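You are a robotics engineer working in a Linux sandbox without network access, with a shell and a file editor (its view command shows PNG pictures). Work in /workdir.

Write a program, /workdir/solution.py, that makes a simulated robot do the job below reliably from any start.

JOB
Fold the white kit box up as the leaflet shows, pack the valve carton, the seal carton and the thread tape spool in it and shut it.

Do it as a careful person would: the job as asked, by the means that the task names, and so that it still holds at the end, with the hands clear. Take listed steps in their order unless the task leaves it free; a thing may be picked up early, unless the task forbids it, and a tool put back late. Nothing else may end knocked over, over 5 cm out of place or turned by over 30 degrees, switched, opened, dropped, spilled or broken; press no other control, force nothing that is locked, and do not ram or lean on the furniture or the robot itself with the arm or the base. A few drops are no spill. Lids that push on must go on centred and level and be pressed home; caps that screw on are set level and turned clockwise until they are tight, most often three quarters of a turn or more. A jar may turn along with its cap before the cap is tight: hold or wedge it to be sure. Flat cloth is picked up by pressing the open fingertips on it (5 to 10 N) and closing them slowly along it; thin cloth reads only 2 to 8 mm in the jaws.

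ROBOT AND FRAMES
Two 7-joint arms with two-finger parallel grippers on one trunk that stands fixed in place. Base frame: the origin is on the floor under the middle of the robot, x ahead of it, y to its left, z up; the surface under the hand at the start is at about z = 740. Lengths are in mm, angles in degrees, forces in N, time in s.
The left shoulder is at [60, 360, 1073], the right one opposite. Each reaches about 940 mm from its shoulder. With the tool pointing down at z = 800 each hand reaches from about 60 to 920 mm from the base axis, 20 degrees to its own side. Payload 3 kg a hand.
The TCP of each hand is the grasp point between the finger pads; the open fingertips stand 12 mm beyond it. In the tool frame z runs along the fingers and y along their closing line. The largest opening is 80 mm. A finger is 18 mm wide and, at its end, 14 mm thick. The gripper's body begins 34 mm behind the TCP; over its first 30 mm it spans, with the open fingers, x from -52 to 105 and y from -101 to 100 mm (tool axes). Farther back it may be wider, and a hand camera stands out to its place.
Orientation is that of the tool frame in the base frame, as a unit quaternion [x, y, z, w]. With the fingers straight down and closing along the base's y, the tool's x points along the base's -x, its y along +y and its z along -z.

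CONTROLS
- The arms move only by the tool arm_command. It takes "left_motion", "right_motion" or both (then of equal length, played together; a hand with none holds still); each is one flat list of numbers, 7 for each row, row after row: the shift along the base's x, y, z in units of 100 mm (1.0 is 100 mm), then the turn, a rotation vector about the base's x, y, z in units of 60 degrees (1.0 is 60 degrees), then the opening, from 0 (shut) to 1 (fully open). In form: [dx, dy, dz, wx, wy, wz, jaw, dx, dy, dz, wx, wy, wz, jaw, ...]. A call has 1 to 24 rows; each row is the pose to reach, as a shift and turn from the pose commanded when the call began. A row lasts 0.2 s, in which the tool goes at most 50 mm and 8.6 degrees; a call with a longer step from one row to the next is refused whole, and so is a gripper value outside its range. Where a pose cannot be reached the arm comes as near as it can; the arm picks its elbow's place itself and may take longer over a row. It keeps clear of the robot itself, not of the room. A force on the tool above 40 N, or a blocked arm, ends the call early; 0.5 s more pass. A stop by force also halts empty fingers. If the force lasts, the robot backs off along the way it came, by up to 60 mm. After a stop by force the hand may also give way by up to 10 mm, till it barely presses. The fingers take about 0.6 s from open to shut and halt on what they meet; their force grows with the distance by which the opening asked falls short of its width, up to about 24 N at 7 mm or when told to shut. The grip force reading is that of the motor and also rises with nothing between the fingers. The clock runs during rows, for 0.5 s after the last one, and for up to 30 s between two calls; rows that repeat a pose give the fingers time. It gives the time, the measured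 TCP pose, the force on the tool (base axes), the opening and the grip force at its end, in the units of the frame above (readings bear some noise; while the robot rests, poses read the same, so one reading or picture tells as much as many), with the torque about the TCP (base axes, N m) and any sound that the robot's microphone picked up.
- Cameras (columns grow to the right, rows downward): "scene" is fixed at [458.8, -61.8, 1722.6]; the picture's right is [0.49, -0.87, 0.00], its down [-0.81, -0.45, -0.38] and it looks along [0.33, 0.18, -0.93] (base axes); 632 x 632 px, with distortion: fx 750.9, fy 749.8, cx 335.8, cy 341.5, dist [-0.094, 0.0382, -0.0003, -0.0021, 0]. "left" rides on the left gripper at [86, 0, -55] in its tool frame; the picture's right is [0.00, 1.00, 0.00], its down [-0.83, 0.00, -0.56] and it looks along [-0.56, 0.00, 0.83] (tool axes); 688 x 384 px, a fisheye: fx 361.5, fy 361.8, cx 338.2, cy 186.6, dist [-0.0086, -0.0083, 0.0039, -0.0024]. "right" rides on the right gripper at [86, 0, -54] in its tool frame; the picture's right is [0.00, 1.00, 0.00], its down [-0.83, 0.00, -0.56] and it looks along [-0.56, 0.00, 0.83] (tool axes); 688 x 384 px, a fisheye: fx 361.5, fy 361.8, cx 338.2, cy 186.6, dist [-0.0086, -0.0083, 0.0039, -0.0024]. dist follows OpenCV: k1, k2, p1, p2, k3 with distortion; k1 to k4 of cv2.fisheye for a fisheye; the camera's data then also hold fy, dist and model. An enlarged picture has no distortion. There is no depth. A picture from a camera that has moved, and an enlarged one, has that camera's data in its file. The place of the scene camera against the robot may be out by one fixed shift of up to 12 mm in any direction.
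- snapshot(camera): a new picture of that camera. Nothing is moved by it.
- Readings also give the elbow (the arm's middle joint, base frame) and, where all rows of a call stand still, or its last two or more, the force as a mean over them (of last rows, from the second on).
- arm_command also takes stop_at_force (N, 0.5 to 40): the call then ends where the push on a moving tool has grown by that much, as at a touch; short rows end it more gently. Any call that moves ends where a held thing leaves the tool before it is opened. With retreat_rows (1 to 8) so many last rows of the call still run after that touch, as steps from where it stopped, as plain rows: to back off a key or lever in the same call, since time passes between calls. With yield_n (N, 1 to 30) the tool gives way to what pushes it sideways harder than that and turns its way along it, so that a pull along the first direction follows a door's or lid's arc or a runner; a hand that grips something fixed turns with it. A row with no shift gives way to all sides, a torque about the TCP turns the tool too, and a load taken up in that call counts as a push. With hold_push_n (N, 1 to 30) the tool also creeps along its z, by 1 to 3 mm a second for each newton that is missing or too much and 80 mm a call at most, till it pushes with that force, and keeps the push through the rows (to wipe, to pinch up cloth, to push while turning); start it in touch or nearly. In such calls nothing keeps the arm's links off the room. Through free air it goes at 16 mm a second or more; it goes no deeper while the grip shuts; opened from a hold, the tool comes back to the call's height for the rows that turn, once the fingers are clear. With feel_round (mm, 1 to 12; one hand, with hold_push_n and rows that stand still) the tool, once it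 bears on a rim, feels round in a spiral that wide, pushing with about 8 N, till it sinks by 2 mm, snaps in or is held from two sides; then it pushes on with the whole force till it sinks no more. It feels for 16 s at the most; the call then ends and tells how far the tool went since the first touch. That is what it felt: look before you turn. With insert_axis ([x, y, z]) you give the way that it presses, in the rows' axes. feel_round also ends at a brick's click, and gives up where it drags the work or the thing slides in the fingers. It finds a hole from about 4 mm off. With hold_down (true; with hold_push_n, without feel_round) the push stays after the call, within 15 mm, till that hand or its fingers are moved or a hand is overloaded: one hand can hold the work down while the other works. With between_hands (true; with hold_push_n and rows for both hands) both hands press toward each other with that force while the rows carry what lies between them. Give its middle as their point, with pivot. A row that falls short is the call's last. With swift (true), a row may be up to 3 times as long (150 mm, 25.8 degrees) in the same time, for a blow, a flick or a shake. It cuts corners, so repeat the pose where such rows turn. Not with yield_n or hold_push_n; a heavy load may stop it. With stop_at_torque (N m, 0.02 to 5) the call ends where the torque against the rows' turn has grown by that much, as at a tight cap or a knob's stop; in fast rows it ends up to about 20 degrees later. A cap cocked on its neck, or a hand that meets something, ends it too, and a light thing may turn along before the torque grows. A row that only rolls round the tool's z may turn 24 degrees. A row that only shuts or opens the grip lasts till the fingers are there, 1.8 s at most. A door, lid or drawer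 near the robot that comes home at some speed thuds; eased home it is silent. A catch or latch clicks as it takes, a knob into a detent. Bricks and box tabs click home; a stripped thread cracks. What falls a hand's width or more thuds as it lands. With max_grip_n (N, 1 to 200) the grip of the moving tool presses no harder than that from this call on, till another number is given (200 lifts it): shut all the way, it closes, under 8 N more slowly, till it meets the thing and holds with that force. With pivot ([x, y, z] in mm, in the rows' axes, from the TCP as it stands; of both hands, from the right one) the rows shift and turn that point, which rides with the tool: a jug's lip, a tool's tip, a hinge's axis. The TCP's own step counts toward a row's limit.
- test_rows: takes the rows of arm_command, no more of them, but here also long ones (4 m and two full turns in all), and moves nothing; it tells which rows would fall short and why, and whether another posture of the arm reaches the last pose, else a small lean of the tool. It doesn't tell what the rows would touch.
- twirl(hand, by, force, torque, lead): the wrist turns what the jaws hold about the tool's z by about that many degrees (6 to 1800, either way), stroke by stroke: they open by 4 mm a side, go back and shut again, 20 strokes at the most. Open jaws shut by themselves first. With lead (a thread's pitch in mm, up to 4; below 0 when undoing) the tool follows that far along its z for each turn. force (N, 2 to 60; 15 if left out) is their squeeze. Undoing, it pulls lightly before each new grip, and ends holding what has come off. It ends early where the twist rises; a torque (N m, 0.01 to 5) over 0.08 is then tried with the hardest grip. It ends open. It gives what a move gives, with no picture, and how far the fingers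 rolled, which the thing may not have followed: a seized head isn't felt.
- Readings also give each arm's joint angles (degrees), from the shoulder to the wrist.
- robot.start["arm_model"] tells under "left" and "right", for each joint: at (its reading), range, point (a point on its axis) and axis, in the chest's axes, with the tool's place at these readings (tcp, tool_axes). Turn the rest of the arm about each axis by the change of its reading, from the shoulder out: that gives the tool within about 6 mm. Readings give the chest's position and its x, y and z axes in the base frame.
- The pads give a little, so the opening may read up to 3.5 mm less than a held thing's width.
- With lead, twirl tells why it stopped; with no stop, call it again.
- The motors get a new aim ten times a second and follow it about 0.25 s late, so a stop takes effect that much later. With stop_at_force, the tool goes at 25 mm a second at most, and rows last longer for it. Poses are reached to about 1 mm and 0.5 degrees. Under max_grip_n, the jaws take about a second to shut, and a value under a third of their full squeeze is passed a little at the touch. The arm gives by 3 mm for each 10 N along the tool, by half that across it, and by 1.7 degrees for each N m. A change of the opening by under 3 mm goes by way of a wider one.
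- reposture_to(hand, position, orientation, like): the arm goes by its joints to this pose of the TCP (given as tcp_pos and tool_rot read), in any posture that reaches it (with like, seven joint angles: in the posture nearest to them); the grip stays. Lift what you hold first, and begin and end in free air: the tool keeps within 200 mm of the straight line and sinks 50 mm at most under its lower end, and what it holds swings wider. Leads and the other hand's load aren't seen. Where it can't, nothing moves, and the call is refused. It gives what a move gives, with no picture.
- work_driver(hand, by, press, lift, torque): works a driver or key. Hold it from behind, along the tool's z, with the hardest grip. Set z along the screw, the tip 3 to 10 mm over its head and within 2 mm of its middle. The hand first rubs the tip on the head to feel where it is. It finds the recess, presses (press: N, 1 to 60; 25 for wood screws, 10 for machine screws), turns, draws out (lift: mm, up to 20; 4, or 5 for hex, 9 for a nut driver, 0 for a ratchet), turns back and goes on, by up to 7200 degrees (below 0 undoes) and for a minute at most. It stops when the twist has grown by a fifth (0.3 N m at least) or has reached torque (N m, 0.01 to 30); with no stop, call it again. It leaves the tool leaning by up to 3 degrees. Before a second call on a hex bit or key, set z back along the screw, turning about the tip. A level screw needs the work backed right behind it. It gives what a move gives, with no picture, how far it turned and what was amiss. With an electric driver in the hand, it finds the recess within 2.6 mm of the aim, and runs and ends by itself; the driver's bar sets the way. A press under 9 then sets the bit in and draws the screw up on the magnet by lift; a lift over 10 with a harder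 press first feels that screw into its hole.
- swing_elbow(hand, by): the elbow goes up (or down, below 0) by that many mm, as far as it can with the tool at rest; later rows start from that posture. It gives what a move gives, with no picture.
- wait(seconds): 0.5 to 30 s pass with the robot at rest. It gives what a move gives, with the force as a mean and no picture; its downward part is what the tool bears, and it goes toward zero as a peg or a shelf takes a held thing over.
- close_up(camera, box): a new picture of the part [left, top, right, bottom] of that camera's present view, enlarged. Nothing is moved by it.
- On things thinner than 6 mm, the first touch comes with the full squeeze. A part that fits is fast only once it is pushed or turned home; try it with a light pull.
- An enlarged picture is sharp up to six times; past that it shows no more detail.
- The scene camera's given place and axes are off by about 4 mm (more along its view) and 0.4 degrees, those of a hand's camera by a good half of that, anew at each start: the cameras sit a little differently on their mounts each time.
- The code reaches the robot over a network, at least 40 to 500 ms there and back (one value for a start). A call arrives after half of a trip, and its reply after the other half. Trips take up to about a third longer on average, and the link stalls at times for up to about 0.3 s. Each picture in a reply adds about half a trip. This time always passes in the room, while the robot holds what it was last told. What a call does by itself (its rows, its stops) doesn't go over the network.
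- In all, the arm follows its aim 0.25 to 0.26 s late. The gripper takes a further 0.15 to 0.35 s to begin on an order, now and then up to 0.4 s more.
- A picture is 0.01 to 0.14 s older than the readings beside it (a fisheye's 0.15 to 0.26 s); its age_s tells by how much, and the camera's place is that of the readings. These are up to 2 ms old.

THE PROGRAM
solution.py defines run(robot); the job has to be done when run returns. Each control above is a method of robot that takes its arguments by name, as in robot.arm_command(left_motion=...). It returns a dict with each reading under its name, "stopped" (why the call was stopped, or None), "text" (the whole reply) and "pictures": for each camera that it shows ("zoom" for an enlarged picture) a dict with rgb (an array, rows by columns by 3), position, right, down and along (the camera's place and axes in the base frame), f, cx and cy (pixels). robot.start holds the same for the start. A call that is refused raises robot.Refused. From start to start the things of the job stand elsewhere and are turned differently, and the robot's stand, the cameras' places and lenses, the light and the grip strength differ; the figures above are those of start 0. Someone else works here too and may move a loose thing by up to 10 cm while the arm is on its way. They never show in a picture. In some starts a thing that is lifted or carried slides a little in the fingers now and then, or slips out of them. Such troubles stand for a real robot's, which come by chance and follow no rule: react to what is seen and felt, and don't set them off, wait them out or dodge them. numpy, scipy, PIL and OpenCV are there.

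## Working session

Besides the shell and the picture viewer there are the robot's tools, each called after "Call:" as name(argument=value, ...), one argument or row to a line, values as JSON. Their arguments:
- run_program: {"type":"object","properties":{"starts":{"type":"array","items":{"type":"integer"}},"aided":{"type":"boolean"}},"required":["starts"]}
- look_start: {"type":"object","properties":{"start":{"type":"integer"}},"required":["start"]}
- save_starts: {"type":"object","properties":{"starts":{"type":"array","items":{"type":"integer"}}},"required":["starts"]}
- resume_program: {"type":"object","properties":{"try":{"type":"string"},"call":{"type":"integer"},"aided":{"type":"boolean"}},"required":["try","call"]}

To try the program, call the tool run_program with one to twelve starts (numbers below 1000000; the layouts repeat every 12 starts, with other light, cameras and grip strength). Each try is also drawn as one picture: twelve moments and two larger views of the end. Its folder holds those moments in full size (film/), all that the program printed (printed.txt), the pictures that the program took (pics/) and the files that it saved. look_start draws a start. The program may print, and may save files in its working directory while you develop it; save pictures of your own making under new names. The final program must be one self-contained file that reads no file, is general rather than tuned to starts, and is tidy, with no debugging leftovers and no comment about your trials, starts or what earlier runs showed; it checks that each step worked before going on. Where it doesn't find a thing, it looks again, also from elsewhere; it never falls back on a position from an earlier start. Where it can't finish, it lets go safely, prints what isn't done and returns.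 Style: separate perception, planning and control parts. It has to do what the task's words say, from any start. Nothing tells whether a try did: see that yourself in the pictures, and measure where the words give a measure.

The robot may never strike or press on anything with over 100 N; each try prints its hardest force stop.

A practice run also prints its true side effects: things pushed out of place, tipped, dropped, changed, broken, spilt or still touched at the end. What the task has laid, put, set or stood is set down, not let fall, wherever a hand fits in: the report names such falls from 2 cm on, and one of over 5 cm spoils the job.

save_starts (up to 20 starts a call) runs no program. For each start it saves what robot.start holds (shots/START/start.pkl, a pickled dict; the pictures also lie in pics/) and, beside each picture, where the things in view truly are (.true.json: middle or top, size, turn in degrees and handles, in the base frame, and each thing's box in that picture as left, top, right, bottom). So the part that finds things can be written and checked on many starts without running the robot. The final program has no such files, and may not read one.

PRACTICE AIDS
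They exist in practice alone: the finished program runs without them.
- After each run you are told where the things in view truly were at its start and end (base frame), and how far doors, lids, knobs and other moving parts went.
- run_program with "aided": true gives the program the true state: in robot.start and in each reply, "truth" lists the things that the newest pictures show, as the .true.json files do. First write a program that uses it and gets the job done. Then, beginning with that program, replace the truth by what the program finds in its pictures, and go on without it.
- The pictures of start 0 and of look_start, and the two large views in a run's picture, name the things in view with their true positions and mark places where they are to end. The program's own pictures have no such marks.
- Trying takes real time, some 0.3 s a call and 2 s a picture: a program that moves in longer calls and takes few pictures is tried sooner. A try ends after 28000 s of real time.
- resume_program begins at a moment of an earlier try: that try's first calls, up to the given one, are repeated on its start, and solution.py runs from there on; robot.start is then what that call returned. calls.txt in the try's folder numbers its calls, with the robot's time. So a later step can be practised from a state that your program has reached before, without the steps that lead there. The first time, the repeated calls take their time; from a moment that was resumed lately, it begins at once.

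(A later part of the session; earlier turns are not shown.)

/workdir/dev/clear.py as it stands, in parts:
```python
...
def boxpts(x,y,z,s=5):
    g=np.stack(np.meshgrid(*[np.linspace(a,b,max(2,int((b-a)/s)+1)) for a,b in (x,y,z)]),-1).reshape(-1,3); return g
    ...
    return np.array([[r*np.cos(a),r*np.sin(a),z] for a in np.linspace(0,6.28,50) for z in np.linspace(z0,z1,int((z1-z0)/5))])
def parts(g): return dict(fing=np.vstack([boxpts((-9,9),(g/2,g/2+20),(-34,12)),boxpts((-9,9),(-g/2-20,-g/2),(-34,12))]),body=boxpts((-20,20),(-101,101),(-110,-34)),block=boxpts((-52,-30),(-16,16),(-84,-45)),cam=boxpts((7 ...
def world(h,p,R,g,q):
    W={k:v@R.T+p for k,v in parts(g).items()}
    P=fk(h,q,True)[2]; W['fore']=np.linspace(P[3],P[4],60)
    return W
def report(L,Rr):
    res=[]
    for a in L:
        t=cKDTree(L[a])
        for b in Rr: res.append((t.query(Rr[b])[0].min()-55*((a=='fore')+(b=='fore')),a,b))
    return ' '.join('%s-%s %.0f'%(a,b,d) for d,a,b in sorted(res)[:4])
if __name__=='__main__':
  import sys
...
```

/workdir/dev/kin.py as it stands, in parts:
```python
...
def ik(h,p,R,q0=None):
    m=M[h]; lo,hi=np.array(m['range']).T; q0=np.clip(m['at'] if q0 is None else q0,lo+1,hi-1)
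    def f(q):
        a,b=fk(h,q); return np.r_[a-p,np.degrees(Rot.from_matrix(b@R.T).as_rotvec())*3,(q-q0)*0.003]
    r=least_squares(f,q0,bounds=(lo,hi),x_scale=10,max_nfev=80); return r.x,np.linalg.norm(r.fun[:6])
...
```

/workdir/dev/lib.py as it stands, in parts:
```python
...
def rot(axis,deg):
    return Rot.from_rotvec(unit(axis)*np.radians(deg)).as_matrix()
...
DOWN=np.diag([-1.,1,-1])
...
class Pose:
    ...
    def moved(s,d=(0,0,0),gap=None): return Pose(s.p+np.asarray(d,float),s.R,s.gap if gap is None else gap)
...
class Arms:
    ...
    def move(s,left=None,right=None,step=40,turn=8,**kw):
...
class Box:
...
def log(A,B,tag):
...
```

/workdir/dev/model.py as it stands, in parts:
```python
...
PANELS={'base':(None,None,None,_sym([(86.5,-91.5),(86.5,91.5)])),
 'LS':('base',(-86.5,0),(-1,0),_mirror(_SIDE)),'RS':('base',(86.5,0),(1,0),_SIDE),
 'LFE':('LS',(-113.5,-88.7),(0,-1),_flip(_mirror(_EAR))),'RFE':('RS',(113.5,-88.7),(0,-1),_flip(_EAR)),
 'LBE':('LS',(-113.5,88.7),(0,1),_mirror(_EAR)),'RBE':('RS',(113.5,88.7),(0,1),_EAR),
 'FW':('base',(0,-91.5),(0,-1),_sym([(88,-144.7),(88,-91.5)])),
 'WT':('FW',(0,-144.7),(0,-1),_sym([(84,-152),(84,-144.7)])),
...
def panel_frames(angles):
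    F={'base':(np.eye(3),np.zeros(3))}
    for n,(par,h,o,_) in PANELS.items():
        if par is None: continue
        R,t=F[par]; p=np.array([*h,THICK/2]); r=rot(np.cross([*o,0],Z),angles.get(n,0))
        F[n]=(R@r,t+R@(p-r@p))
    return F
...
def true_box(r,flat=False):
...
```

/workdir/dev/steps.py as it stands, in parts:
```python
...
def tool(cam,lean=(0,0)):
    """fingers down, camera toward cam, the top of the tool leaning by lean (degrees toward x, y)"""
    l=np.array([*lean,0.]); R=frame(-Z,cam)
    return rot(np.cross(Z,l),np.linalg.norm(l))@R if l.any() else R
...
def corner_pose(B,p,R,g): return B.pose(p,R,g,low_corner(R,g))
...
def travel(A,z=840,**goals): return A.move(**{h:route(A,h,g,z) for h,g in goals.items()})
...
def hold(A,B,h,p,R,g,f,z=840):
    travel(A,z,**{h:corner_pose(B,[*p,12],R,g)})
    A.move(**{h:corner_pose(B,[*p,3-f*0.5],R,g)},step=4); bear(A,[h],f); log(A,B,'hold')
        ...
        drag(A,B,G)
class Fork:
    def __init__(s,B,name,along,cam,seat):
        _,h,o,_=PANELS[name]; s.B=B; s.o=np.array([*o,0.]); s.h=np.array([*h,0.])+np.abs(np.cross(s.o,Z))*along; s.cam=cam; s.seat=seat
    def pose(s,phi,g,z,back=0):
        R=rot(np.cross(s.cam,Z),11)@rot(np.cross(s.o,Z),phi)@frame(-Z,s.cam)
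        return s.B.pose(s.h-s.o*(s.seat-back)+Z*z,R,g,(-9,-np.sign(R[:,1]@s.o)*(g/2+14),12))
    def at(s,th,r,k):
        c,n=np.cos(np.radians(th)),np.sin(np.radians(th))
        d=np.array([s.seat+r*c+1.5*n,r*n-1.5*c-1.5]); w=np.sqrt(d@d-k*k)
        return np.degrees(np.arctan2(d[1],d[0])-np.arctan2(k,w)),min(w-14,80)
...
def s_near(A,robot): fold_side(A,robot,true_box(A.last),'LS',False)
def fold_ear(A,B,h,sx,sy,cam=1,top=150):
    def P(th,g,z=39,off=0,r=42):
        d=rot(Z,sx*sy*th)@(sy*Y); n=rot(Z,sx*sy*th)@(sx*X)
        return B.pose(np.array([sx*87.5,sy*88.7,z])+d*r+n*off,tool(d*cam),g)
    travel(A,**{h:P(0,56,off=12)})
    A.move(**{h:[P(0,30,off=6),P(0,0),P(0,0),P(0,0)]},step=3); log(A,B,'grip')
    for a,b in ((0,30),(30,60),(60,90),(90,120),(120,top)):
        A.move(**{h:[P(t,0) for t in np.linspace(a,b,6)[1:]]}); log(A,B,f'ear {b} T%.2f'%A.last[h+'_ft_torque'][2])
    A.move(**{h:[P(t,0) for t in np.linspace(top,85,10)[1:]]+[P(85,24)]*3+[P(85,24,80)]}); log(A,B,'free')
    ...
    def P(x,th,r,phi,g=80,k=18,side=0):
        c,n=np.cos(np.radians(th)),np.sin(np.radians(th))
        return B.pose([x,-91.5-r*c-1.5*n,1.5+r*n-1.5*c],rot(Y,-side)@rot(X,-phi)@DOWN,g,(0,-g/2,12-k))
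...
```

```bash
cd /workdir; python - <<'EOF'
s=open('dev/clear.py').read()
s=s.replace("body=boxpts((-20,20),(-101,101),(-110,-34))","body=np.vstack([boxpts((-20,20),(-101,101),(-70,-34)),boxpts((-31,31),(-101,101),(-110,-70))]),stalk=np.linspace([28,0,-93],[85,0,-65],15)")
s=s.replace("if __name__","""import cv2
exec(open('/workdir/dev/model.py').read())
def card(B,ang):
    F=panel_frames(ang); W={}
    for n,(_,_,_,poly) in PANELS.items():
        p=np.array(poly,np.float32); g=boxpts((p[:,0].min(),p[:,0].max()),(p[:,1].min(),p[:,1].max()),(1.5,1.5),3)
        g=g[[cv2.pointPolygonTest(p,(float(a),float(b)),True)>-.1 for a,b,_ in g]]
        W[n]=(g@F[n][0].T+F[n][1])@B.R.T+B.c
    return W
def check(tag,B,ang,**P):
    W={}; s=tag; C=card(B,ang)
    for h,p in P.items():
        q0=np.array(M[h]['at'],float); best=None
        for j7 in (-150,-50,60):
            q0[6]=j7; q,e=ik(h,p.p,p.R,q0)
            if best is None or e+abs(q[2])*.01<best[1]+abs(best[0][2])*.01: best=(q,e)
        q,e=best; W[h]=world(h,p.p,p.R,p.gap,q)
        H={k:v for k,v in W[h].items() if k not in('fing','fore')}; al=np.vstack(list(H.values())); on=al[al[:,0]>525]
        s+=f"\\n  {h} ik {e:.1f} q3 {q[2]:.0f} q4 {q[3]:.0f} q7 {q[6]:.0f} table {on[:,2].min()-740 if len(on) else 99:.0f} card: {' '.join(report(H,C).split()[:6])}"
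    if len(W)==2: s+='\\n  hands: '+report(W['left'],W['right'])
    print(s)
if __name__""")
open('dev/clear.py','w').write(s)
s=open('dev/steps.py').read()
a=s.index('class Fork'); b=s.index('def fold_ear')
s=s[:a]+'''class Sweep:
    """shut fingers that lean outward and push a flap round its crease"""
    def __init__(s,B,name,along,cam,skew):
        _,h,o,poly=PANELS[name]; s.B=B; s.o=np.array([*o,0.]); s.a=np.abs(np.cross(s.o,Z))
        s.h=s.o*(s.o[:2]@h)+s.a*along; s.cam=cam; s.skew=skew; s.L=max(np.array(poly)@o)-s.o[:2]@h
    def pose(s,u,z,lean,k=0):
        R=rot(np.cross(Z,s.a),s.skew)@tool(s.cam,s.o[:2]*lean)
        R=rot(np.cross(Z,s.o),lean)@tool(s.cam,s.a[:2]*s.skew)
        return s.B.pose(s.h+s.o*u+Z*z,R,0,(-9*np.sign(s.cam@s.o),14*np.sign(R[:,1]@s.a*s.skew),12-k))
    def at(s,th):
        c,n=np.cos(np.radians(th)),np.sin(np.radians(th))
        lean=np.interp(th,[0,60,110],[30,30,20]); k=np.interp(th,[10,60,110],[8,13,13])
        if th<=110: return s.pose(s.L*c+1.5*n,1.5+s.L*n-1.5*c,lean,k)
        r=s.L-np.interp(th,[110,150,180],[13,10,4])
        z=1.5+r*n-1.5*c+18*max(0,np.sin(np.radians(th-180+lean)))
        return s.pose(r*c+1.5*n,z,lean)
def sweep(A,robot,B,h,S,stops,wait,a=10):
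    for b in stops:
        A.move(**{h:[S.at(t) for t in np.linspace(a,b,int(abs(b-a)/6)+2)[1:]]}); log(A,B,f'->{b}'); a=b
    if wait: A.last=robot.wait(seconds=wait); log(A,B,'held')
    A.move(**{h:[S.at(t) for t in np.linspace(a,60,10)[1:]]+[S.pose(50,70,20)]}); log(A,B,'back')
def unhold(A,h,d):
    A.move(**{h:[A.cmd[h].moved([0,0,16]),A.cmd[h].moved([0,0,70]),A.cmd[h].moved(d)]},step=20)
def s_far(A,robot):
    B=true_box(A.last); S=Sweep(B,'RS',70,-X,12); R=tool(-X,(-20,-15))
    travel(A,left=S.pose(75,40,30),right=corner_pose(B,[-125,-60,15],R,0))
    A.move(right=corner_pose(B,[-125,-60,-9],R,0),step=4); log(A,B,'lever')
    A.move(left=[S.pose(75,11.5,30),S.pose(S.L-8,11.5,30)],step=8); log(A,B,'under')
    A.move(right=[corner_pose(B,[-125,-60,20],R,0)],step=6); log(A,B,'unlever')
    hold(A,B,'right',(-5,-70),R,0,14,z=770); S.B=true_box(A.last)
    sweep(A,robot,B,'left',S,(45,90,135,150,160),8,a=20)
    travel(A,right=B.pose([-180,-70,100],DOWN,0))
def s_near(A,robot):
    B=true_box(A.last); S=Sweep(B,'LS',-70,-X,-12)
    hold(A,B,'left',(5,70),tool(-X,(20,15)),0,14); S.B=true_box(A.last)
    travel(A,right=S.pose(70,-12,30)); A.move(right=S.at(0),step=6); log(A,B,'under')
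    sweep(A,robot,B,'right',S,(45,90,135,150,160),8,a=0)
    travel(A,right=B.pose([-100,-170,100],DOWN,0))
'''+s[b:]
open('dev/steps.py','w').write(s)
EOF
cat > dev/c1.py <<'EOF'
from clear import *
exec(open('steps.py').read())
B=Box((580,170),0)
S=Sweep(B,'RS',70,-X,12); H=corner_pose(B,[-5,-70,1],tool(-X,(-20,-15)),0)
check('far in',B,{},left=S.pose(75,11.5,30),right=H)
for t in (90,155): check(f'far {t}',B,{'RS':t},left=S.at(t),right=H)
S=Sweep(B,'LS',-70,-X,-12); H=corner_pose(B,[5,70,1],tool(-X,(20,15)),0)
for t in (0,90,155): check(f'near {t}',B,{'RS':90,'LS':t},right=S.at(t),left=H)
EOF
cd dev; python c1.py
```

```text
far in
  left ik 7.3 q3 16 q4 27 q7 11 table 20 card: body-RBE 54 body-RW 60 body-RS 61
  right ik 0.0 q3 -2 q4 105 q7 55 table 17 card: body-IW 15 body-WT 18 body-FW 20
  hands: fore-body 114 cam-body 117 cam-block 143 stalk-body 145
far 90
  left ik 0.0 q3 -1 q4 85 q7 1 table 56 card: body-RBE 24 body-RS 30 body-RW 55
  right ik 0.0 q3 -2 q4 105 q7 55 table 17 card: body-IW 15 body-WT 18 body-FW 20
  hands: cam-body 47 stalk-body 74 body-block 79 fing-body 90
far 155
  left ik 0.0 q3 -1 q4 100 q7 -2 table 37 card: body-RBE 32 body-LID 36 body-RW 36
  right ik 0.0 q3 -2 q4 105 q7 55 table 17 card: body-IW 15 body-WT 18 body-FW 20
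  hands: cam-body 34 body-block 39 stalk-body 54 body-body 54
near 0
  right ik 0.0 q3 -11 q4 118 q7 4 table 99 card: body-LFE 26 body-LS 33 block-LS 50
  left ik 0.0 q3 1 q4 113 q7 -9 table 17 card: block-RS 15 block-RBE 15 body-LID 15
  hands: cam-body 96 stalk-body 123 cam-block 129 body-block 131
near 90
  right ik 0.0 q3 -20 q4 122 q7 62 table 99 card: body-LFE 24 body-LS 30 block-LS 47
  left ik 0.0 q3 1 q4 113 q7 -9 table 17 card: block-RS 15 block-RBE 15 body-LID 15
  hands: cam-body 36 stalk-body 63 body-block 76 body-fing 90
near 155
  right ik 0.0 q3 -9 q4 115 q7 60 table 49 card: body-LFE 32 body-IW 36 body-WT 37
  left ik 0.0 q3 1 q4 113 q7 -9 table 17 card: block-RS 15 block-RBE 15 body-LID 15
  hands: cam-body 30 body-block 38 stalk-body 50 body-body 54
```

```bash
cd /workdir; ls; cat B L; wc -l dev/*.py; cat dev/lib.py dev/model.py
```

```text
B
L
dev
pics
runs
shots
solution.py
start0
tmp
#!/bin/bash
# B "steps" [run call]
cd /workdir; (cat dev/lib.py dev/model.py; echo "STEPS='$1'"; [ -n "$2" ] && dev/res.py $2 $3; cat dev/steps.py) > solution.py; python -c "import ast;ast.parse(open('solution.py').read())"
#!/usr/bin/env python
import glob,time,re,sys
ds=sorted(glob.glob('/workdir/runs/*'))
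for d in ([d for d in ds if int(d.split('/')[-1][:3]) in map(int,sys.argv[1:])] or ds[-1:]):
    print(d,time.strftime('%H:%M'))
    calls=[(l.split()[0],float(l.split()[1])) for l in open(d+'/calls.txt')]
    for l in open(d+'/log.txt'):
        m=re.search(r' t(\d+\.\d)',l)
        if m:
            c=[n for n,t in calls if t<=float(m[1])+.051]; l=l.replace(m[0],' #'+(c[-1] if c else '0'),1)
        print(l.rstrip())
    8 dev/c1.py
   48 dev/clear.py
   15 dev/e1.py
   26 dev/e2.py
   13 dev/e3.py
   23 dev/e4.py
   16 dev/e5.py
   16 dev/e5b.py
   27 dev/e6.py
   12 dev/e7.py
   23 dev/g.py
   28 dev/kin.py
  144 dev/lib.py
   22 dev/m1.py
   39 dev/model.py
    8 dev/res.py
  134 dev/steps.py
   10 dev/top.py
   24 dev/util.py
  636 total
import json
import numpy as np
from scipy.spatial.transform import Rotation as Rot, Slerp
np.set_printoptions(precision=1, suppress=True, linewidth=200)
HANDS=('left','right')
def unit(v):
    v=np.asarray(v,float); return v/np.linalg.norm(v)
def rot(axis,deg):
    return Rot.from_rotvec(unit(axis)*np.radians(deg)).as_matrix()
X,Y,Z=np.eye(3)
DOWN=np.diag([-1.,1,-1])
def frame(z,x):
    z=unit(z); x=np.asarray(x,float); x=unit(x-z*(x@z)); return np.column_stack([x,np.cross(z,x),z])
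class Abort(Exception): pass
class Pose:
    def __init__(s,p,R,gap): s.p=np.asarray(p,float); s.R=np.asarray(R,float); s.gap=float(gap)
    def moved(s,d=(0,0,0),gap=None): return Pose(s.p+np.asarray(d,float),s.R,s.gap if gap is None else gap)
def between(a,b,t):
    w=Rot.from_matrix(b.R@a.R.T).as_rotvec()
    return Pose(a.p+(b.p-a.p)*t,Rot.from_rotvec(w*t).as_matrix()@a.R,a.gap+(b.gap-a.gap)*t)
def turn_of(a,b): return np.degrees(Rot.from_matrix(b.R@a.R.T).magnitude())
class Arms:
    def __init__(s,robot):
        s.robot=robot; s.last=robot.start
        if 'left_tcp_pos' not in s.last: s.last=robot.wait(seconds=0.5)
        s.cmd={h:s.measured(h) for h in HANDS}
    def measured(s,h):
        r=s.last; return Pose(r[h+'_tcp_pos'],Rot.from_quat(r[h+'_tool_rot']).as_matrix(),np.clip(r[h+'_finger_gap'],0,80))
    def force(s,h): return np.array(s.last[h+'_ft_force'])
    def move(s,left=None,right=None,step=40,turn=8,**kw):
        paths={h:(p if isinstance(p,list) else [p]) for h,p in zip(HANDS,(left,right)) if p is not None}
        n=max(map(len,paths.values()))
        for h in paths: paths[h]=[s.cmd[h]]+paths[h]+[paths[h][-1]]*(n-len(paths[h]))
        rows={h:[] for h in paths}
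        for i in range(n):
            k=max(int(np.ceil(max(np.linalg.norm(p[i+1].p-p[i].p)/step,turn_of(p[i],p[i+1])/turn,1e-6))) for p in paths.values())
            for h,p in paths.items(): rows[h]+=[between(p[i],p[i+1],(j+1)/k) for j in range(k)]
        total=len(next(iter(rows.values())))
        for a in range(0,total,24):
            args={}
            for h in rows:
                c=s.cmd[h]; flat=[]
                for q in rows[h][a:a+24]:
                    flat+=list((q.p-c.p)/100)+list(np.degrees(Rot.from_matrix(q.R@c.R.T).as_rotvec())/60)+[np.clip(q.gap/80,0,1)]
                args[h+'_motion']=[float(v) for v in flat]
            s.last=s.robot.arm_command(**args,**kw)
            for h in rows: s.cmd[h]=rows[h][a:a+24][-1]
            with open('rec.jsonl','a') as f: print(json.dumps({'r':{k:v for k,v in s.last.items() if k not in ('text','pictures')},'cmd':{h:[s.cmd[h].p.tolist(),s.cmd[h].R.tolist(),s.cmd[h].gap] for h in HANDS}}),file=f)
            for k,v in s.last.items():
                if 'out of reach' in k:
                    out('SHORT',k[:5],v[:130])
                    if np.linalg.norm(s.measured(k.split()[0]).p-s.cmd[k.split()[0]].p)>12: raise Abort
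                if 'sound' in k or 'heard' in k: out('SOUND',k,v)
            if 'click' in s.last['text']: out('CLICK',[l for l in s.last['text'].split('\n') if 'click' in l])
            if s.last['stopped']:
                out('STOP',s.last['stopped'][11:32])
                for h in set(rows)|{h for h in HANDS if f'({h} hand' in s.last['stopped']}:
                    m=s.measured(h); s.cmd[h]=Pose(m.p,m.R,s.cmd[h].gap)
                if 'stop_at_force' not in kw: raise Abort
                return False
        return True
SHORT={'left side':'LS','right side':'RS','left front ear':'LFE','right front ear':'RFE','left back ear':'LBE','right back ear':'RBE','front wall':'FW','wall top':'WT','inner wall':'IW','back wall':'BW','lid':'LID','left lid wing':'LW','right lid wing':'RW','lid flap':'FL'}
def truth(r):
    return {t['name']:t for t in r.get('truth') or []}
def tline(r):
    T=truth(r); b=T.get('white kit box')
    return (f"box {b['centre']} yaw {b['yaw']} tilt {b['tilt']} " if b else '')+' '.join(f"{v}={T['white kit box '+k]['now']:.0f}" for k,v in SHORT.items() if 'white kit box '+k in T)
def project(p,P):
    P=np.asarray(P,float); d=P-np.asarray(p['position'])
    x=d@np.asarray(p['right']); y=d@np.asarray(p['down']); z=d@np.asarray(p['along'])
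    m=p.get('model'); fy=p.get('fy',p['f'])
    if m=='fisheye':
        r=np.hypot(x,y)+1e-9; th=np.arctan2(r,z); k=p['dist']; t2=th*th
        td=th*(1+k[0]*t2+k[1]*t2**2+k[2]*t2**3+k[3]*t2**4); a=x/r*td; b=y/r*td
    else:
        a=x/z; b=y/z
        if m=='radial':
            k1,k2,p1,p2,k3=p['dist']; r2=a*a+b*b; s=1+k1*r2+k2*r2**2+k3*r2**3
            a,b=a*s+2*p1*a*b+p2*(r2+2*a*a), b*s+p1*(r2+2*b*b)+2*p2*a*b
    return np.stack([p['f']*a+p['cx'],fy*b+p['cy']],-1)
def zoom(robot,cam,P,r):
    u=project(cam,P); h=r*cam['f']/((np.asarray(P)-cam['position'])@cam['along'])
    u=np.clip(u,h,632-h)
    return robot.close_up(camera='scene',box=[int(u[0]-h),int(u[1]-h),int(u[0]+h),int(u[1]+h)])
class Box:
    def __init__(s,c,yaw): s.c=np.array([c[0],c[1],740.]); s.R=rot(Z,yaw); s.yaw=yaw
    def pt(s,p): return s.c+s.R@np.asarray(p,float)
    def pose(s,p,R,gap,at=(0,0,12)):
        Rw=s.R@R; return Pose(s.pt(p)-Rw@np.asarray(at,float),Rw,gap)
    def loc(s,P): return s.R.T@(np.asarray(P)-s.c)
PIV={'left side':(-86.5,0),'right side':(86.5,0),'front wall':(0,-91.5),'back wall':(0,91.5)}
FLAT={'left front ear':(-113.5,-88.7),'right front ear':(113.5,-88.7),'left back ear':(-113.5,88.3),'right back ear':(113.5,88.3),'wall top':(0,-144.7),'inner wall':(0,-152),'lid':(0,144.2),'left lid wing':(-82,230.6),'right lid wing':(82,230.6),'lid flap':(0,318)}
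def true_box(r,flat=False):
    T=truth(r); b=T['white kit box']; a=[(0,0)]; w=[b['centre'][:2]]
    for k,v in ({**PIV,**FLAT} if flat else PIV).items():
        if 'white kit box '+k in T: a.append(v); w.append(T['white kit box '+k]['pivot'][:2])
    a=np.array(a,float); w=np.array(w,float)
    if len(a)<4: return Box(b['centre'],b['yaw'])
    a0=a-a.mean(0); w0=w-w.mean(0)
    yaw=np.degrees(np.arctan2((a0[:,0]*w0[:,1]-a0[:,1]*w0[:,0]).sum(),(a0*w0).sum()))
    return Box(w.mean(0)-rot(Z,yaw)[:2,:2]@a.mean(0),yaw)

def out(*a):
    with open('log.txt','a') as f: print(*a,file=f)
PREV={}
def changes(r):
    T=truth(r); s=''
    b=T.get('white kit box')
    if b:
        v=(tuple(b['centre']),b['yaw'],b['tilt'])
        if PREV.get('box')!=v: s+='box %d,%d,%d yaw %d tilt %d '%(*v[0],v[1],v[2]); PREV['box']=v
    for k,n in SHORT.items():
        t=T.get('white kit box '+k)
        if t and abs(PREV.get(n,0)-t['now'])>=0.45: s+=f"{n}={t['now']:.1f} "; PREV[n]=t['now']
    return s
def fv(v): return ','.join('%.1f'%x for x in v)
def log(A,B,tag):
    s=f"{tag:8s} t{A.last['t']:.1f}"
    for h in HANDS:
        m=A.measured(h); F=B.R.T@A.force(h); e=B.R.T@(m.p-A.cmd[h].p)
        s+=f" |{h[0]}"
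        if np.linalg.norm(F)>1.6: s+=f" F{fv(F)}"
        if np.linalg.norm(e)>3: s+=f" e{fv(e)}"
        if turn_of(m,A.cmd[h])>1.5: s+=f" rot{turn_of(m,A.cmd[h]):.0f}"
        if abs(m.gap-A.cmd[h].gap)>0.7: s+=f" g{m.gap:.1f}"
    out(s,'|',changes(A.last))
def press(A,h,f,d=-Z):
    for _ in range(8):
        now=-A.force(h)@d
        if abs(now-f)<2: break
        A.move(**{h:A.cmd[h].moved(d*np.clip((f-now)*0.25,-4,4))})

def ang(A,n):
    t=truth(A.last).get('white kit box '+n); return t['now'] if t else None
def fork(th,r,xp=40):
    """tilt and gap that put the ledge corner on the outer face of a side at angle th, r from its hinge"""
    c,s=np.cos(np.radians(th)),np.sin(np.radians(th))
    d=np.array([86.5+r*c+1.5*s-xp,1.5+r*s-1.5*c-3])
    w=np.sqrt(d@d-18**2)
    return np.degrees(np.arctan2(d[1],d[0])-np.arctan2(18,w)),w-14
def fork_tip(th,phi,xp=40):
    c,s=np.cos(np.radians(th)),np.sin(np.radians(th))
    n=np.array([s,-c]); u=np.array([np.cos(np.radians(phi)),np.sin(np.radians(phi))])
    return phi,(1.5+n@[86.5-xp,-1.5])/(n@u)-14
THICK=3.0
def _mirror(pts): return [(-x,y) for x,y in pts]
def _sym(pts): return pts+_mirror(pts)[::-1]
def _flip(pts): return [(x,-y) for x,y in pts]
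_SIDE=[(86.5,-89),(140,-89),(140,89),(86.5,89)]
_EAR=[(90,88.7),(138,88.7),(138,128.5),(128,148.5),(90,148.5)]
_WING=[(82,151.5),(105,158),(121,176),(127.5,201),(127.5,294),(82,311)]
# name: parent, hinge point, outward direction, outline
PANELS={'base':(None,None,None,_sym([(86.5,-91.5),(86.5,91.5)])),
 'LS':('base',(-86.5,0),(-1,0),_mirror(_SIDE)),'RS':('base',(86.5,0),(1,0),_SIDE),
 'LFE':('LS',(-113.5,-88.7),(0,-1),_flip(_mirror(_EAR))),'RFE':('RS',(113.5,-88.7),(0,-1),_flip(_EAR)),
 'LBE':('LS',(-113.5,88.7),(0,1),_mirror(_EAR)),'RBE':('RS',(113.5,88.7),(0,1),_EAR),
 'FW':('base',(0,-91.5),(0,-1),_sym([(88,-144.7),(88,-91.5)])),
 'WT':('FW',(0,-144.7),(0,-1),_sym([(84,-152),(84,-144.7)])),
 'IW':('WT',(0,-152),(0,-1),_sym([(81,-202.7),(84,-152)])),
 'BW':('base',(0,91.5),(0,1),_sym([(86.5,91.5),(86.5,144.2)])),
 'LID':('BW',(0,144.2),(0,1),_sym([(82.5,144.2),(82.5,318)])),
 'LW':('LID',(-82,230.6),(-1,0),_mirror(_WING)),'RW':('LID',(82,230.6),(1,0),_WING),
 'FL':('LID',(0,318),(0,1),_sym([(77.5,318),(66.5,363.5)]))}
def panel_frames(angles):
    F={'base':(np.eye(3),np.zeros(3))}
    for n,(par,h,o,_) in PANELS.items():
        if par is None: continue
        R,t=F[par]; p=np.array([*h,THICK/2]); r=rot(np.cross([*o,0],Z),angles.get(n,0))
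        F[n]=(R@r,t+R@(p-r@p))
    return F
ANG={}
def true_box(r,flat=False):
    T=truth(r); a=[]; w=[]
    seen={v:T['white kit box '+k] for k,v in SHORT.items() if 'white kit box '+k in T}
    ANG.update({k:t['now'] for k,t in seen.items()})
    F=panel_frames(ANG)
    if 'white kit box' in T: a.append((0,0)); w.append(T['white kit box']['centre'][:2])
    for k,t in seen.items():
        R,p=F[k]; a.append((R@[*PANELS[k][1],1.5]+p)[:2]); w.append(t['pivot'][:2])
    a=np.array(a,float); w=np.array(w,float)
    a0=a-a.mean(0); w0=w-w.mean(0)
    yaw=np.degrees(np.arctan2((a0[:,0]*w0[:,1]-a0[:,1]*w0[:,0]).sum(),(a0*w0).sum()))
    return Box(w.mean(0)-rot(Z,yaw)[:2,:2]@a.mean(0),yaw)
```

```bash
cd /workdir; cat dev/steps.py; cat dev/res.py; cat dev/clear.py; cat dev/c1.py
```

```text
PARK={'left':Pose([450,470,1000],DOWN,80),'right':Pose([430,-200,1000],DOWN,80)}
def tool(cam,lean=(0,0)):
    """fingers down, camera toward cam, the top of the tool leaning by lean (degrees toward x, y)"""
    l=np.array([*lean,0.]); R=frame(-Z,cam)
    return rot(np.cross(Z,l),np.linalg.norm(l))@R if l.any() else R
def low_corner(R,g):
    c=np.array([[sx*9,sy*(g/2+14),12] for sx in(-1,1) for sy in(-1,1)],float)
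    return c[np.argmin((c@R.T)[:,2])]
def corner_pose(B,p,R,g): return B.pose(p,R,g,low_corner(R,g))
def yaw_of(h,R):
    a=np.degrees(np.arctan2(-R[0,1]-R[1,0],R[1,1]-R[0,0])); mid=-56 if h=='left' else 65
    return (a-mid+180)%360-180+mid
def route(A,h,goal,z):
    """up to z, across while turning the way the wrist allows, and down"""
    c=A.cmd[h]; a,b=yaw_of(h,c.R),yaw_of(h,goal.R)
    up=Pose([*c.p[:2],max(z,c.p[2])],c.R,c.gap); over=Pose([*goal.p[:2],max(z,goal.p[2])],goal.R,goal.gap)
    mid=between(up,over,.5)
    if abs(a-b)>120: mid.R=rot(Z,(a+b)/2)@DOWN
    return [up,mid,over,goal]
def travel(A,z=840,**goals): return A.move(**{h:route(A,h,g,z) for h,g in goals.items()})
def bear(A,hands,f):
    for _ in range(6):
        err={h:f-A.force(h)[2] for h in hands}
        if max(map(abs,err.values()))<1.5: break
        A.move(**{h:A.cmd[h].moved(-Z*np.clip(e*0.4,-4,4)) for h,e in err.items()})
def hold(A,B,h,p,R,g,f,z=840):
    travel(A,z,**{h:corner_pose(B,[*p,12],R,g)})
    A.move(**{h:corner_pose(B,[*p,3-f*0.5],R,g)},step=4); bear(A,[h],f); log(A,B,'hold')
def drag(A,B,G):
    spots={'left':((0,200),tool(-X,(-8,8))),'right':((-20,-120),tool(-X,(-8,-8)))}
    def at(t,z):
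        b=Box(B.c+(G.c-B.c)*t,B.yaw+(G.yaw-B.yaw)*t)
        return {h:corner_pose(b,[*p,z],R,0) for h,(p,R) in spots.items()}
    travel(A,**at(0,12)); A.move(**at(0,0),step=4); bear(A,HANDS,6); log(A,B,'pressed')
    dz={h:A.cmd[h].p-p.p for h,p in at(0,0).items()}
    A.move(**{h:[at(t,0)[h].moved(dz[h]) for t in np.linspace(0,1,5)[1:]] for h in HANDS},step=7); log(A,B,'dragged')
    A.move(**{h:A.cmd[h].moved([0,0,30]) for h in HANDS},step=15); log(A,B,'lifted')
def s_place(A,robot):
    G=Box((580,170),0)
    for _ in range(3):
        B=true_box(A.last); out('box',fv(B.c),'%.1f'%B.yaw)
        if np.linalg.norm(B.c-G.c)<5 and abs(B.yaw)<1.5: break
        drag(A,B,G)
class Sweep:
    """shut fingers that lean outward and push a flap round its crease"""
    def __init__(s,B,name,along,cam,skew):
        _,h,o,poly=PANELS[name]; s.B=B; s.o=np.array([*o,0.]); s.a=np.abs(np.cross(s.o,Z))
        s.h=s.o*(s.o[:2]@h)+s.a*along; s.cam=cam; s.skew=skew; s.L=max(np.array(poly)@o)-s.o[:2]@h
    def pose(s,u,z,lean,k=0):
        R=rot(np.cross(Z,s.a),s.skew)@tool(s.cam,s.o[:2]*lean)
        R=rot(np.cross(Z,s.o),lean)@tool(s.cam,s.a[:2]*s.skew)
        return s.B.pose(s.h+s.o*u+Z*z,R,0,(-9*np.sign(s.cam@s.o),14*np.sign(R[:,1]@s.a*s.skew),12-k))
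    def at(s,th):
        c,n=np.cos(np.radians(th)),np.sin(np.radians(th))
        lean=np.interp(th,[0,60,110],[30,30,20]); k=np.interp(th,[10,60,110],[8,13,13])
        if th<=110: return s.pose(s.L*c+1.5*n,1.5+s.L*n-1.5*c,lean,k)
        r=s.L-np.interp(th,[110,150,180],[13,10,4])
        z=1.5+r*n-1.5*c+18*max(0,np.sin(np.radians(th-180+lean)))
        return s.pose(r*c+1.5*n,z,lean)
def sweep(A,robot,B,h,S,stops,wait,a=10):
    for b in stops:
        A.move(**{h:[S.at(t) for t in np.linspace(a,b,int(abs(b-a)/6)+2)[1:]]}); log(A,B,f'->{b}'); a=b
    if wait: A.last=robot.wait(seconds=wait); log(A,B,'held')
    A.move(**{h:[S.at(t) for t in np.linspace(a,60,10)[1:]]+[S.pose(50,70,20)]}); log(A,B,'back')
def unhold(A,h,d):
    A.move(**{h:[A.cmd[h].moved([0,0,16]),A.cmd[h].moved([0,0,70]),A.cmd[h].moved(d)]},step=20)
def s_far(A,robot):
    B=true_box(A.last); S=Sweep(B,'RS',70,-X,12); R=tool(-X,(-20,-15))
    travel(A,left=S.pose(75,40,30),right=corner_pose(B,[-125,-60,15],R,0))
    A.move(right=corner_pose(B,[-125,-60,-9],R,0),step=4); log(A,B,'lever')
    A.move(left=[S.pose(75,11.5,30),S.pose(S.L-8,11.5,30)],step=8); log(A,B,'under')
    A.move(right=[corner_pose(B,[-125,-60,20],R,0)],step=6); log(A,B,'unlever')
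    hold(A,B,'right',(-5,-70),R,0,14,z=770); S.B=true_box(A.last)
    sweep(A,robot,B,'left',S,(45,90,135,150,160),8,a=20)
    travel(A,right=B.pose([-180,-70,100],DOWN,0))
def s_near(A,robot):
    B=true_box(A.last); S=Sweep(B,'LS',-70,-X,-12)
    hold(A,B,'left',(5,70),tool(-X,(20,15)),0,14); S.B=true_box(A.last)
    travel(A,right=S.pose(70,-12,30)); A.move(right=S.at(0),step=6); log(A,B,'under')
    sweep(A,robot,B,'right',S,(45,90,135,150,160),8,a=0)
    travel(A,right=B.pose([-100,-170,100],DOWN,0))
def fold_ear(A,B,h,sx,sy,cam=1,top=150):
    def P(th,g,z=39,off=0,r=42):
        d=rot(Z,sx*sy*th)@(sy*Y); n=rot(Z,sx*sy*th)@(sx*X)
        return B.pose(np.array([sx*87.5,sy*88.7,z])+d*r+n*off,tool(d*cam),g)
    travel(A,**{h:P(0,56,off=12)})
    A.move(**{h:[P(0,30,off=6),P(0,0),P(0,0),P(0,0)]},step=3); log(A,B,'grip')
    for a,b in ((0,30),(30,60),(60,90),(90,120),(120,top)):
        A.move(**{h:[P(t,0) for t in np.linspace(a,b,6)[1:]]}); log(A,B,f'ear {b} T%.2f'%A.last[h+'_ft_torque'][2])
    A.move(**{h:[P(t,0) for t in np.linspace(top,85,10)[1:]]+[P(85,24)]*3+[P(85,24,80)]}); log(A,B,'free')
def s_fears(A,robot):
    B=true_box(A.last)
    hold(A,B,'left',(0,165),tool(-X,(6,-5)),80,14)
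    for sx in (1,-1): fold_ear(A,true_box(A.last),'right',sx,-1)
def look(A,robot,P=(0,0,20),r=170):
    cam=robot.snapshot(camera='scene')['pictures']['scene']; zoom(robot,cam,true_box(A.last).pt(P),r)
def s_look(A,robot): look(A,robot)
def s_park(A,robot): travel(A,900,**PARK)
def s_front(A,robot):
    B=true_box(A.last)
    travel(A,right=B.pose([-74,-190,100],DOWN,80))
    A.move(left=A.cmd['left'].moved([0,0,20]),step=8)
    hold(A,B,'left',(35,42),tool(-X,(12,-5)),80,16,z=760)
    B=true_box(A.last)
    def P(x,th,r,phi,g=80,k=18,side=0):
        c,n=np.cos(np.radians(th)),np.sin(np.radians(th))
        return B.pose([x,-91.5-r*c-1.5*n,1.5+r*n-1.5*c],rot(Y,-side)@rot(X,-phi)@DOWN,g,(0,-g/2,12-k))
    travel(A,right=P(-74,-2,128,-26)); A.move(right=P(-74,-2,106,-26),step=5); log(A,B,'hooked')
    A.move(right=[P(-74,5,106,-26),P(-74,16,106,-20)],step=5); log(A,B,'lifted')
    A.move(right=[P(-40,17,106,-20),P(-15,18,106,-20,side=10)],step=8); log(A,B,'centred')
    A.move(right=[P(-15,t,np.interp(t,[18,60],[106,101]),-20,side=10,g=np.interp(t,[18,60],[80,40])) for t in (30,45,60,75)],step=8); log(A,B,'fw75')
    A.move(right=[P(-15,t,103,-20,side=10,g=50) for t in (60,45)]+[P(-15,40,135,-20,side=10,g=50),P(-15,40,135,-20,side=10,g=50).moved([0,-50,30])],step=15); log(A,B,'let')
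def s_roll(A,robot):
    B=true_box(A.last)
    def T(y,z,phi,k,g=52,side=18,back=14): return B.pose([-8,y,z],rot(Y,-side)@rot(X,-phi)@DOWN,g,(0,g/2+back,12-k))
    def W(th): return T(-91.5-111*np.cos(np.radians(th))-1.5,1.5+111*np.sin(np.radians(th)),-20,12)
    def Q(al,r,phi,k,**kw):
        c,n=np.cos(np.radians(al)),np.sin(np.radians(al)); return T(-91.5+r*n-1.5*c,54.7+r*c+1.5*n,phi,k,**kw)
    A.move(right=[W(35).moved([0,-25,40]),W(35).moved([0,-25,0])])
    A.move(right=[W(t) for t in (35,50,65,80,90)],step=8); log(A,B,'fw90')
    for qs in ([Q(20,46,-20,0)],[Q(35,46,-20,0),Q(50,46,-20,0)],[Q(65,46,-15,0),Q(80,46,-12,0)],[Q(90,47,-8,0),Q(100,48,-8,0)]):
        A.move(right=qs,step=4); log(A,B,'roll')
    A.move(left=[A.cmd['left'].moved([0,0,20]),A.cmd['left'].moved([0,60,90]),A.cmd['left'].moved([0,220,150])],step=20); log(A,B,'unheld')
    look(A,robot,(0,-60,40),130)
    for y,z,g in ((-58,46,40),(-60,36,36),(-64,27,31),(-72,22,22),(-78,22,15),(-83,22,8),(-87,22,0)):
        A.move(right=[T(y,z,0,0,g,0,0)]*2,step=4,turn=4); log(A,B,f'pinch{g} G{A.last["right_grasp_force"]:.0f}')
    A.move(right=[T(-72,22,0,0,30,0,0)]*3+[T(-72,80,0,0,30,0,0),T(-200,150,0,0,30,0,0)]); log(A,B,'off')
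def run(robot):
    A=Arms(robot)
    if 'CMD' in globals(): A.cmd={h:Pose(*CMD[h]) for h in HANDS}
    for s in STEPS.split():
        out('==',s,'t%.1f'%A.last['t'])
        try: globals()['s_'+s](A,robot)
        except Abort: log(A,Box((0,0),0),'ABORT'); break
#!/usr/bin/env python
"""res.py RUN CALL : print CMD= line with the commanded poses after that call"""
import sys,json,glob
d=glob.glob(f'/workdir/runs/{int(sys.argv[1]):03d}_*')[0]; n=int(sys.argv[2])
t=[float(l.split()[1]) for l in open(d+'/calls.txt') if l.split()[0]==str(n)][0]
rs=[json.loads(l) for l in open(d+'/rec.jsonl')]
r=[r for r in rs if r['r']['t']<=t+0.06][-1]
print('CMD='+json.dumps(r['cmd']))
from kin import *
import json,glob
from scipy.spatial import cKDTree
def boxpts(x,y,z,s=5):
    g=np.stack(np.meshgrid(*[np.linspace(a,b,max(2,int((b-a)/s)+1)) for a,b in (x,y,z)]),-1).reshape(-1,3); return g
def cyl(r,z0,z1):
    return np.array([[r*np.cos(a),r*np.sin(a),z] for a in np.linspace(0,6.28,50) for z in np.linspace(z0,z1,int((z1-z0)/5))])
def parts(g): return dict(fing=np.vstack([boxpts((-9,9),(g/2,g/2+20),(-34,12)),boxpts((-9,9),(-g/2-20,-g/2),(-34,12))]),body=np.vstack([boxpts((-20,20),(-101,101),(-70,-34)),boxpts((-31,31),(-101,101),(-110,-70))]),stalk=np.linspace([28,0,-93],[85,0,-65],15),block=boxpts((-52,-30),(-16,16),(-84,-45)),cam=boxpts((75,105),(-13,13),(-82,-48)),wrist=cyl(45,-290,-112))
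def world(h,p,R,g,q):
    W={k:v@R.T+p for k,v in parts(g).items()}
    P=fk(h,q,True)[2]; W['fore']=np.linspace(P[3],P[4],60)
    return W
def report(L,Rr):
    res=[]
    for a in L:
        t=cKDTree(L[a])
        for b in Rr: res.append((t.query(Rr[b])[0].min()-55*((a=='fore')+(b=='fore')),a,b))
    return ' '.join('%s-%s %.0f'%(a,b,d) for d,a,b in sorted(res)[:4])
import cv2
exec(open('/workdir/dev/model.py').read())
def card(B,ang):
    F=panel_frames(ang); W={}
    for n,(_,_,_,poly) in PANELS.items():
        p=np.array(poly,np.float32); g=boxpts((p[:,0].min(),p[:,0].max()),(p[:,1].min(),p[:,1].max()),(1.5,1.5),3)
        g=g[[cv2.pointPolygonTest(p,(float(a),float(b)),True)>-.1 for a,b,_ in g]]
        W[n]=(g@F[n][0].T+F[n][1])@B.R.T+B.c
    return W
def check(tag,B,ang,**P):
    W={}; s=tag; C=card(B,ang)
    for h,p in P.items():
        q0=np.array(M[h]['at'],float); best=None
        for j7 in (-150,-50,60):
            q0[6]=j7; q,e=ik(h,p.p,p.R,q0)
            if best is None or e+abs(q[2])*.01<best[1]+abs(best[0][2])*.01: best=(q,e)
        q,e=best; W[h]=world(h,p.p,p.R,p.gap,q)
        H={k:v for k,v in W[h].items() if k not in('fing','fore')}; al=np.vstack(list(H.values())); on=al[al[:,0]>525]
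        s+=f"\n  {h} ik {e:.1f} q3 {q[2]:.0f} q4 {q[3]:.0f} q7 {q[6]:.0f} table {on[:,2].min()-740 if len(on) else 99:.0f} card: {' '.join(report(H,C).split()[:6])}"
    if len(W)==2: s+='\n  hands: '+report(W['left'],W['right'])
    print(s)
if __name__=='__main__':
  import sys
  for run in sys.argv[1:]:
    for l in open(glob.glob(f'/workdir/runs/{int(run):03d}*/rec.jsonl')[0]):
        r=json.loads(l)['r']; st=any('other arm' in str(v) for v in r.values())
        W=[world(h,np.array(r[h+'_tcp_pos']),Rot.from_quat(r[h+'_tool_rot']).as_matrix(),r[h+'_finger_gap'],r[h+'_joint angles']) for h in HANDS]
        if np.linalg.norm(np.subtract(r['left_tcp_pos'],r['right_tcp_pos']))>330: continue
        s=report(*W)
        if st or r['stopped'] or int(s.split()[1])<40: print(run,r['t'],'STALL' if st else 'STOP' if r['stopped'] else '',s)
from clear import *
exec(open('steps.py').read())
B=Box((580,170),0)
S=Sweep(B,'RS',70,-X,12); H=corner_pose(B,[-5,-70,1],tool(-X,(-20,-15)),0)
check('far in',B,{},left=S.pose(75,11.5,30),right=H)
for t in (90,155): check(f'far {t}',B,{'RS':t},left=S.at(t),right=H)
S=Sweep(B,'LS',-70,-X,-12); H=corner_pose(B,[5,70,1],tool(-X,(20,15)),0)
for t in (0,90,155): check(f'near {t}',B,{'RS':90,'LS':t},right=S.at(t),left=H)
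```

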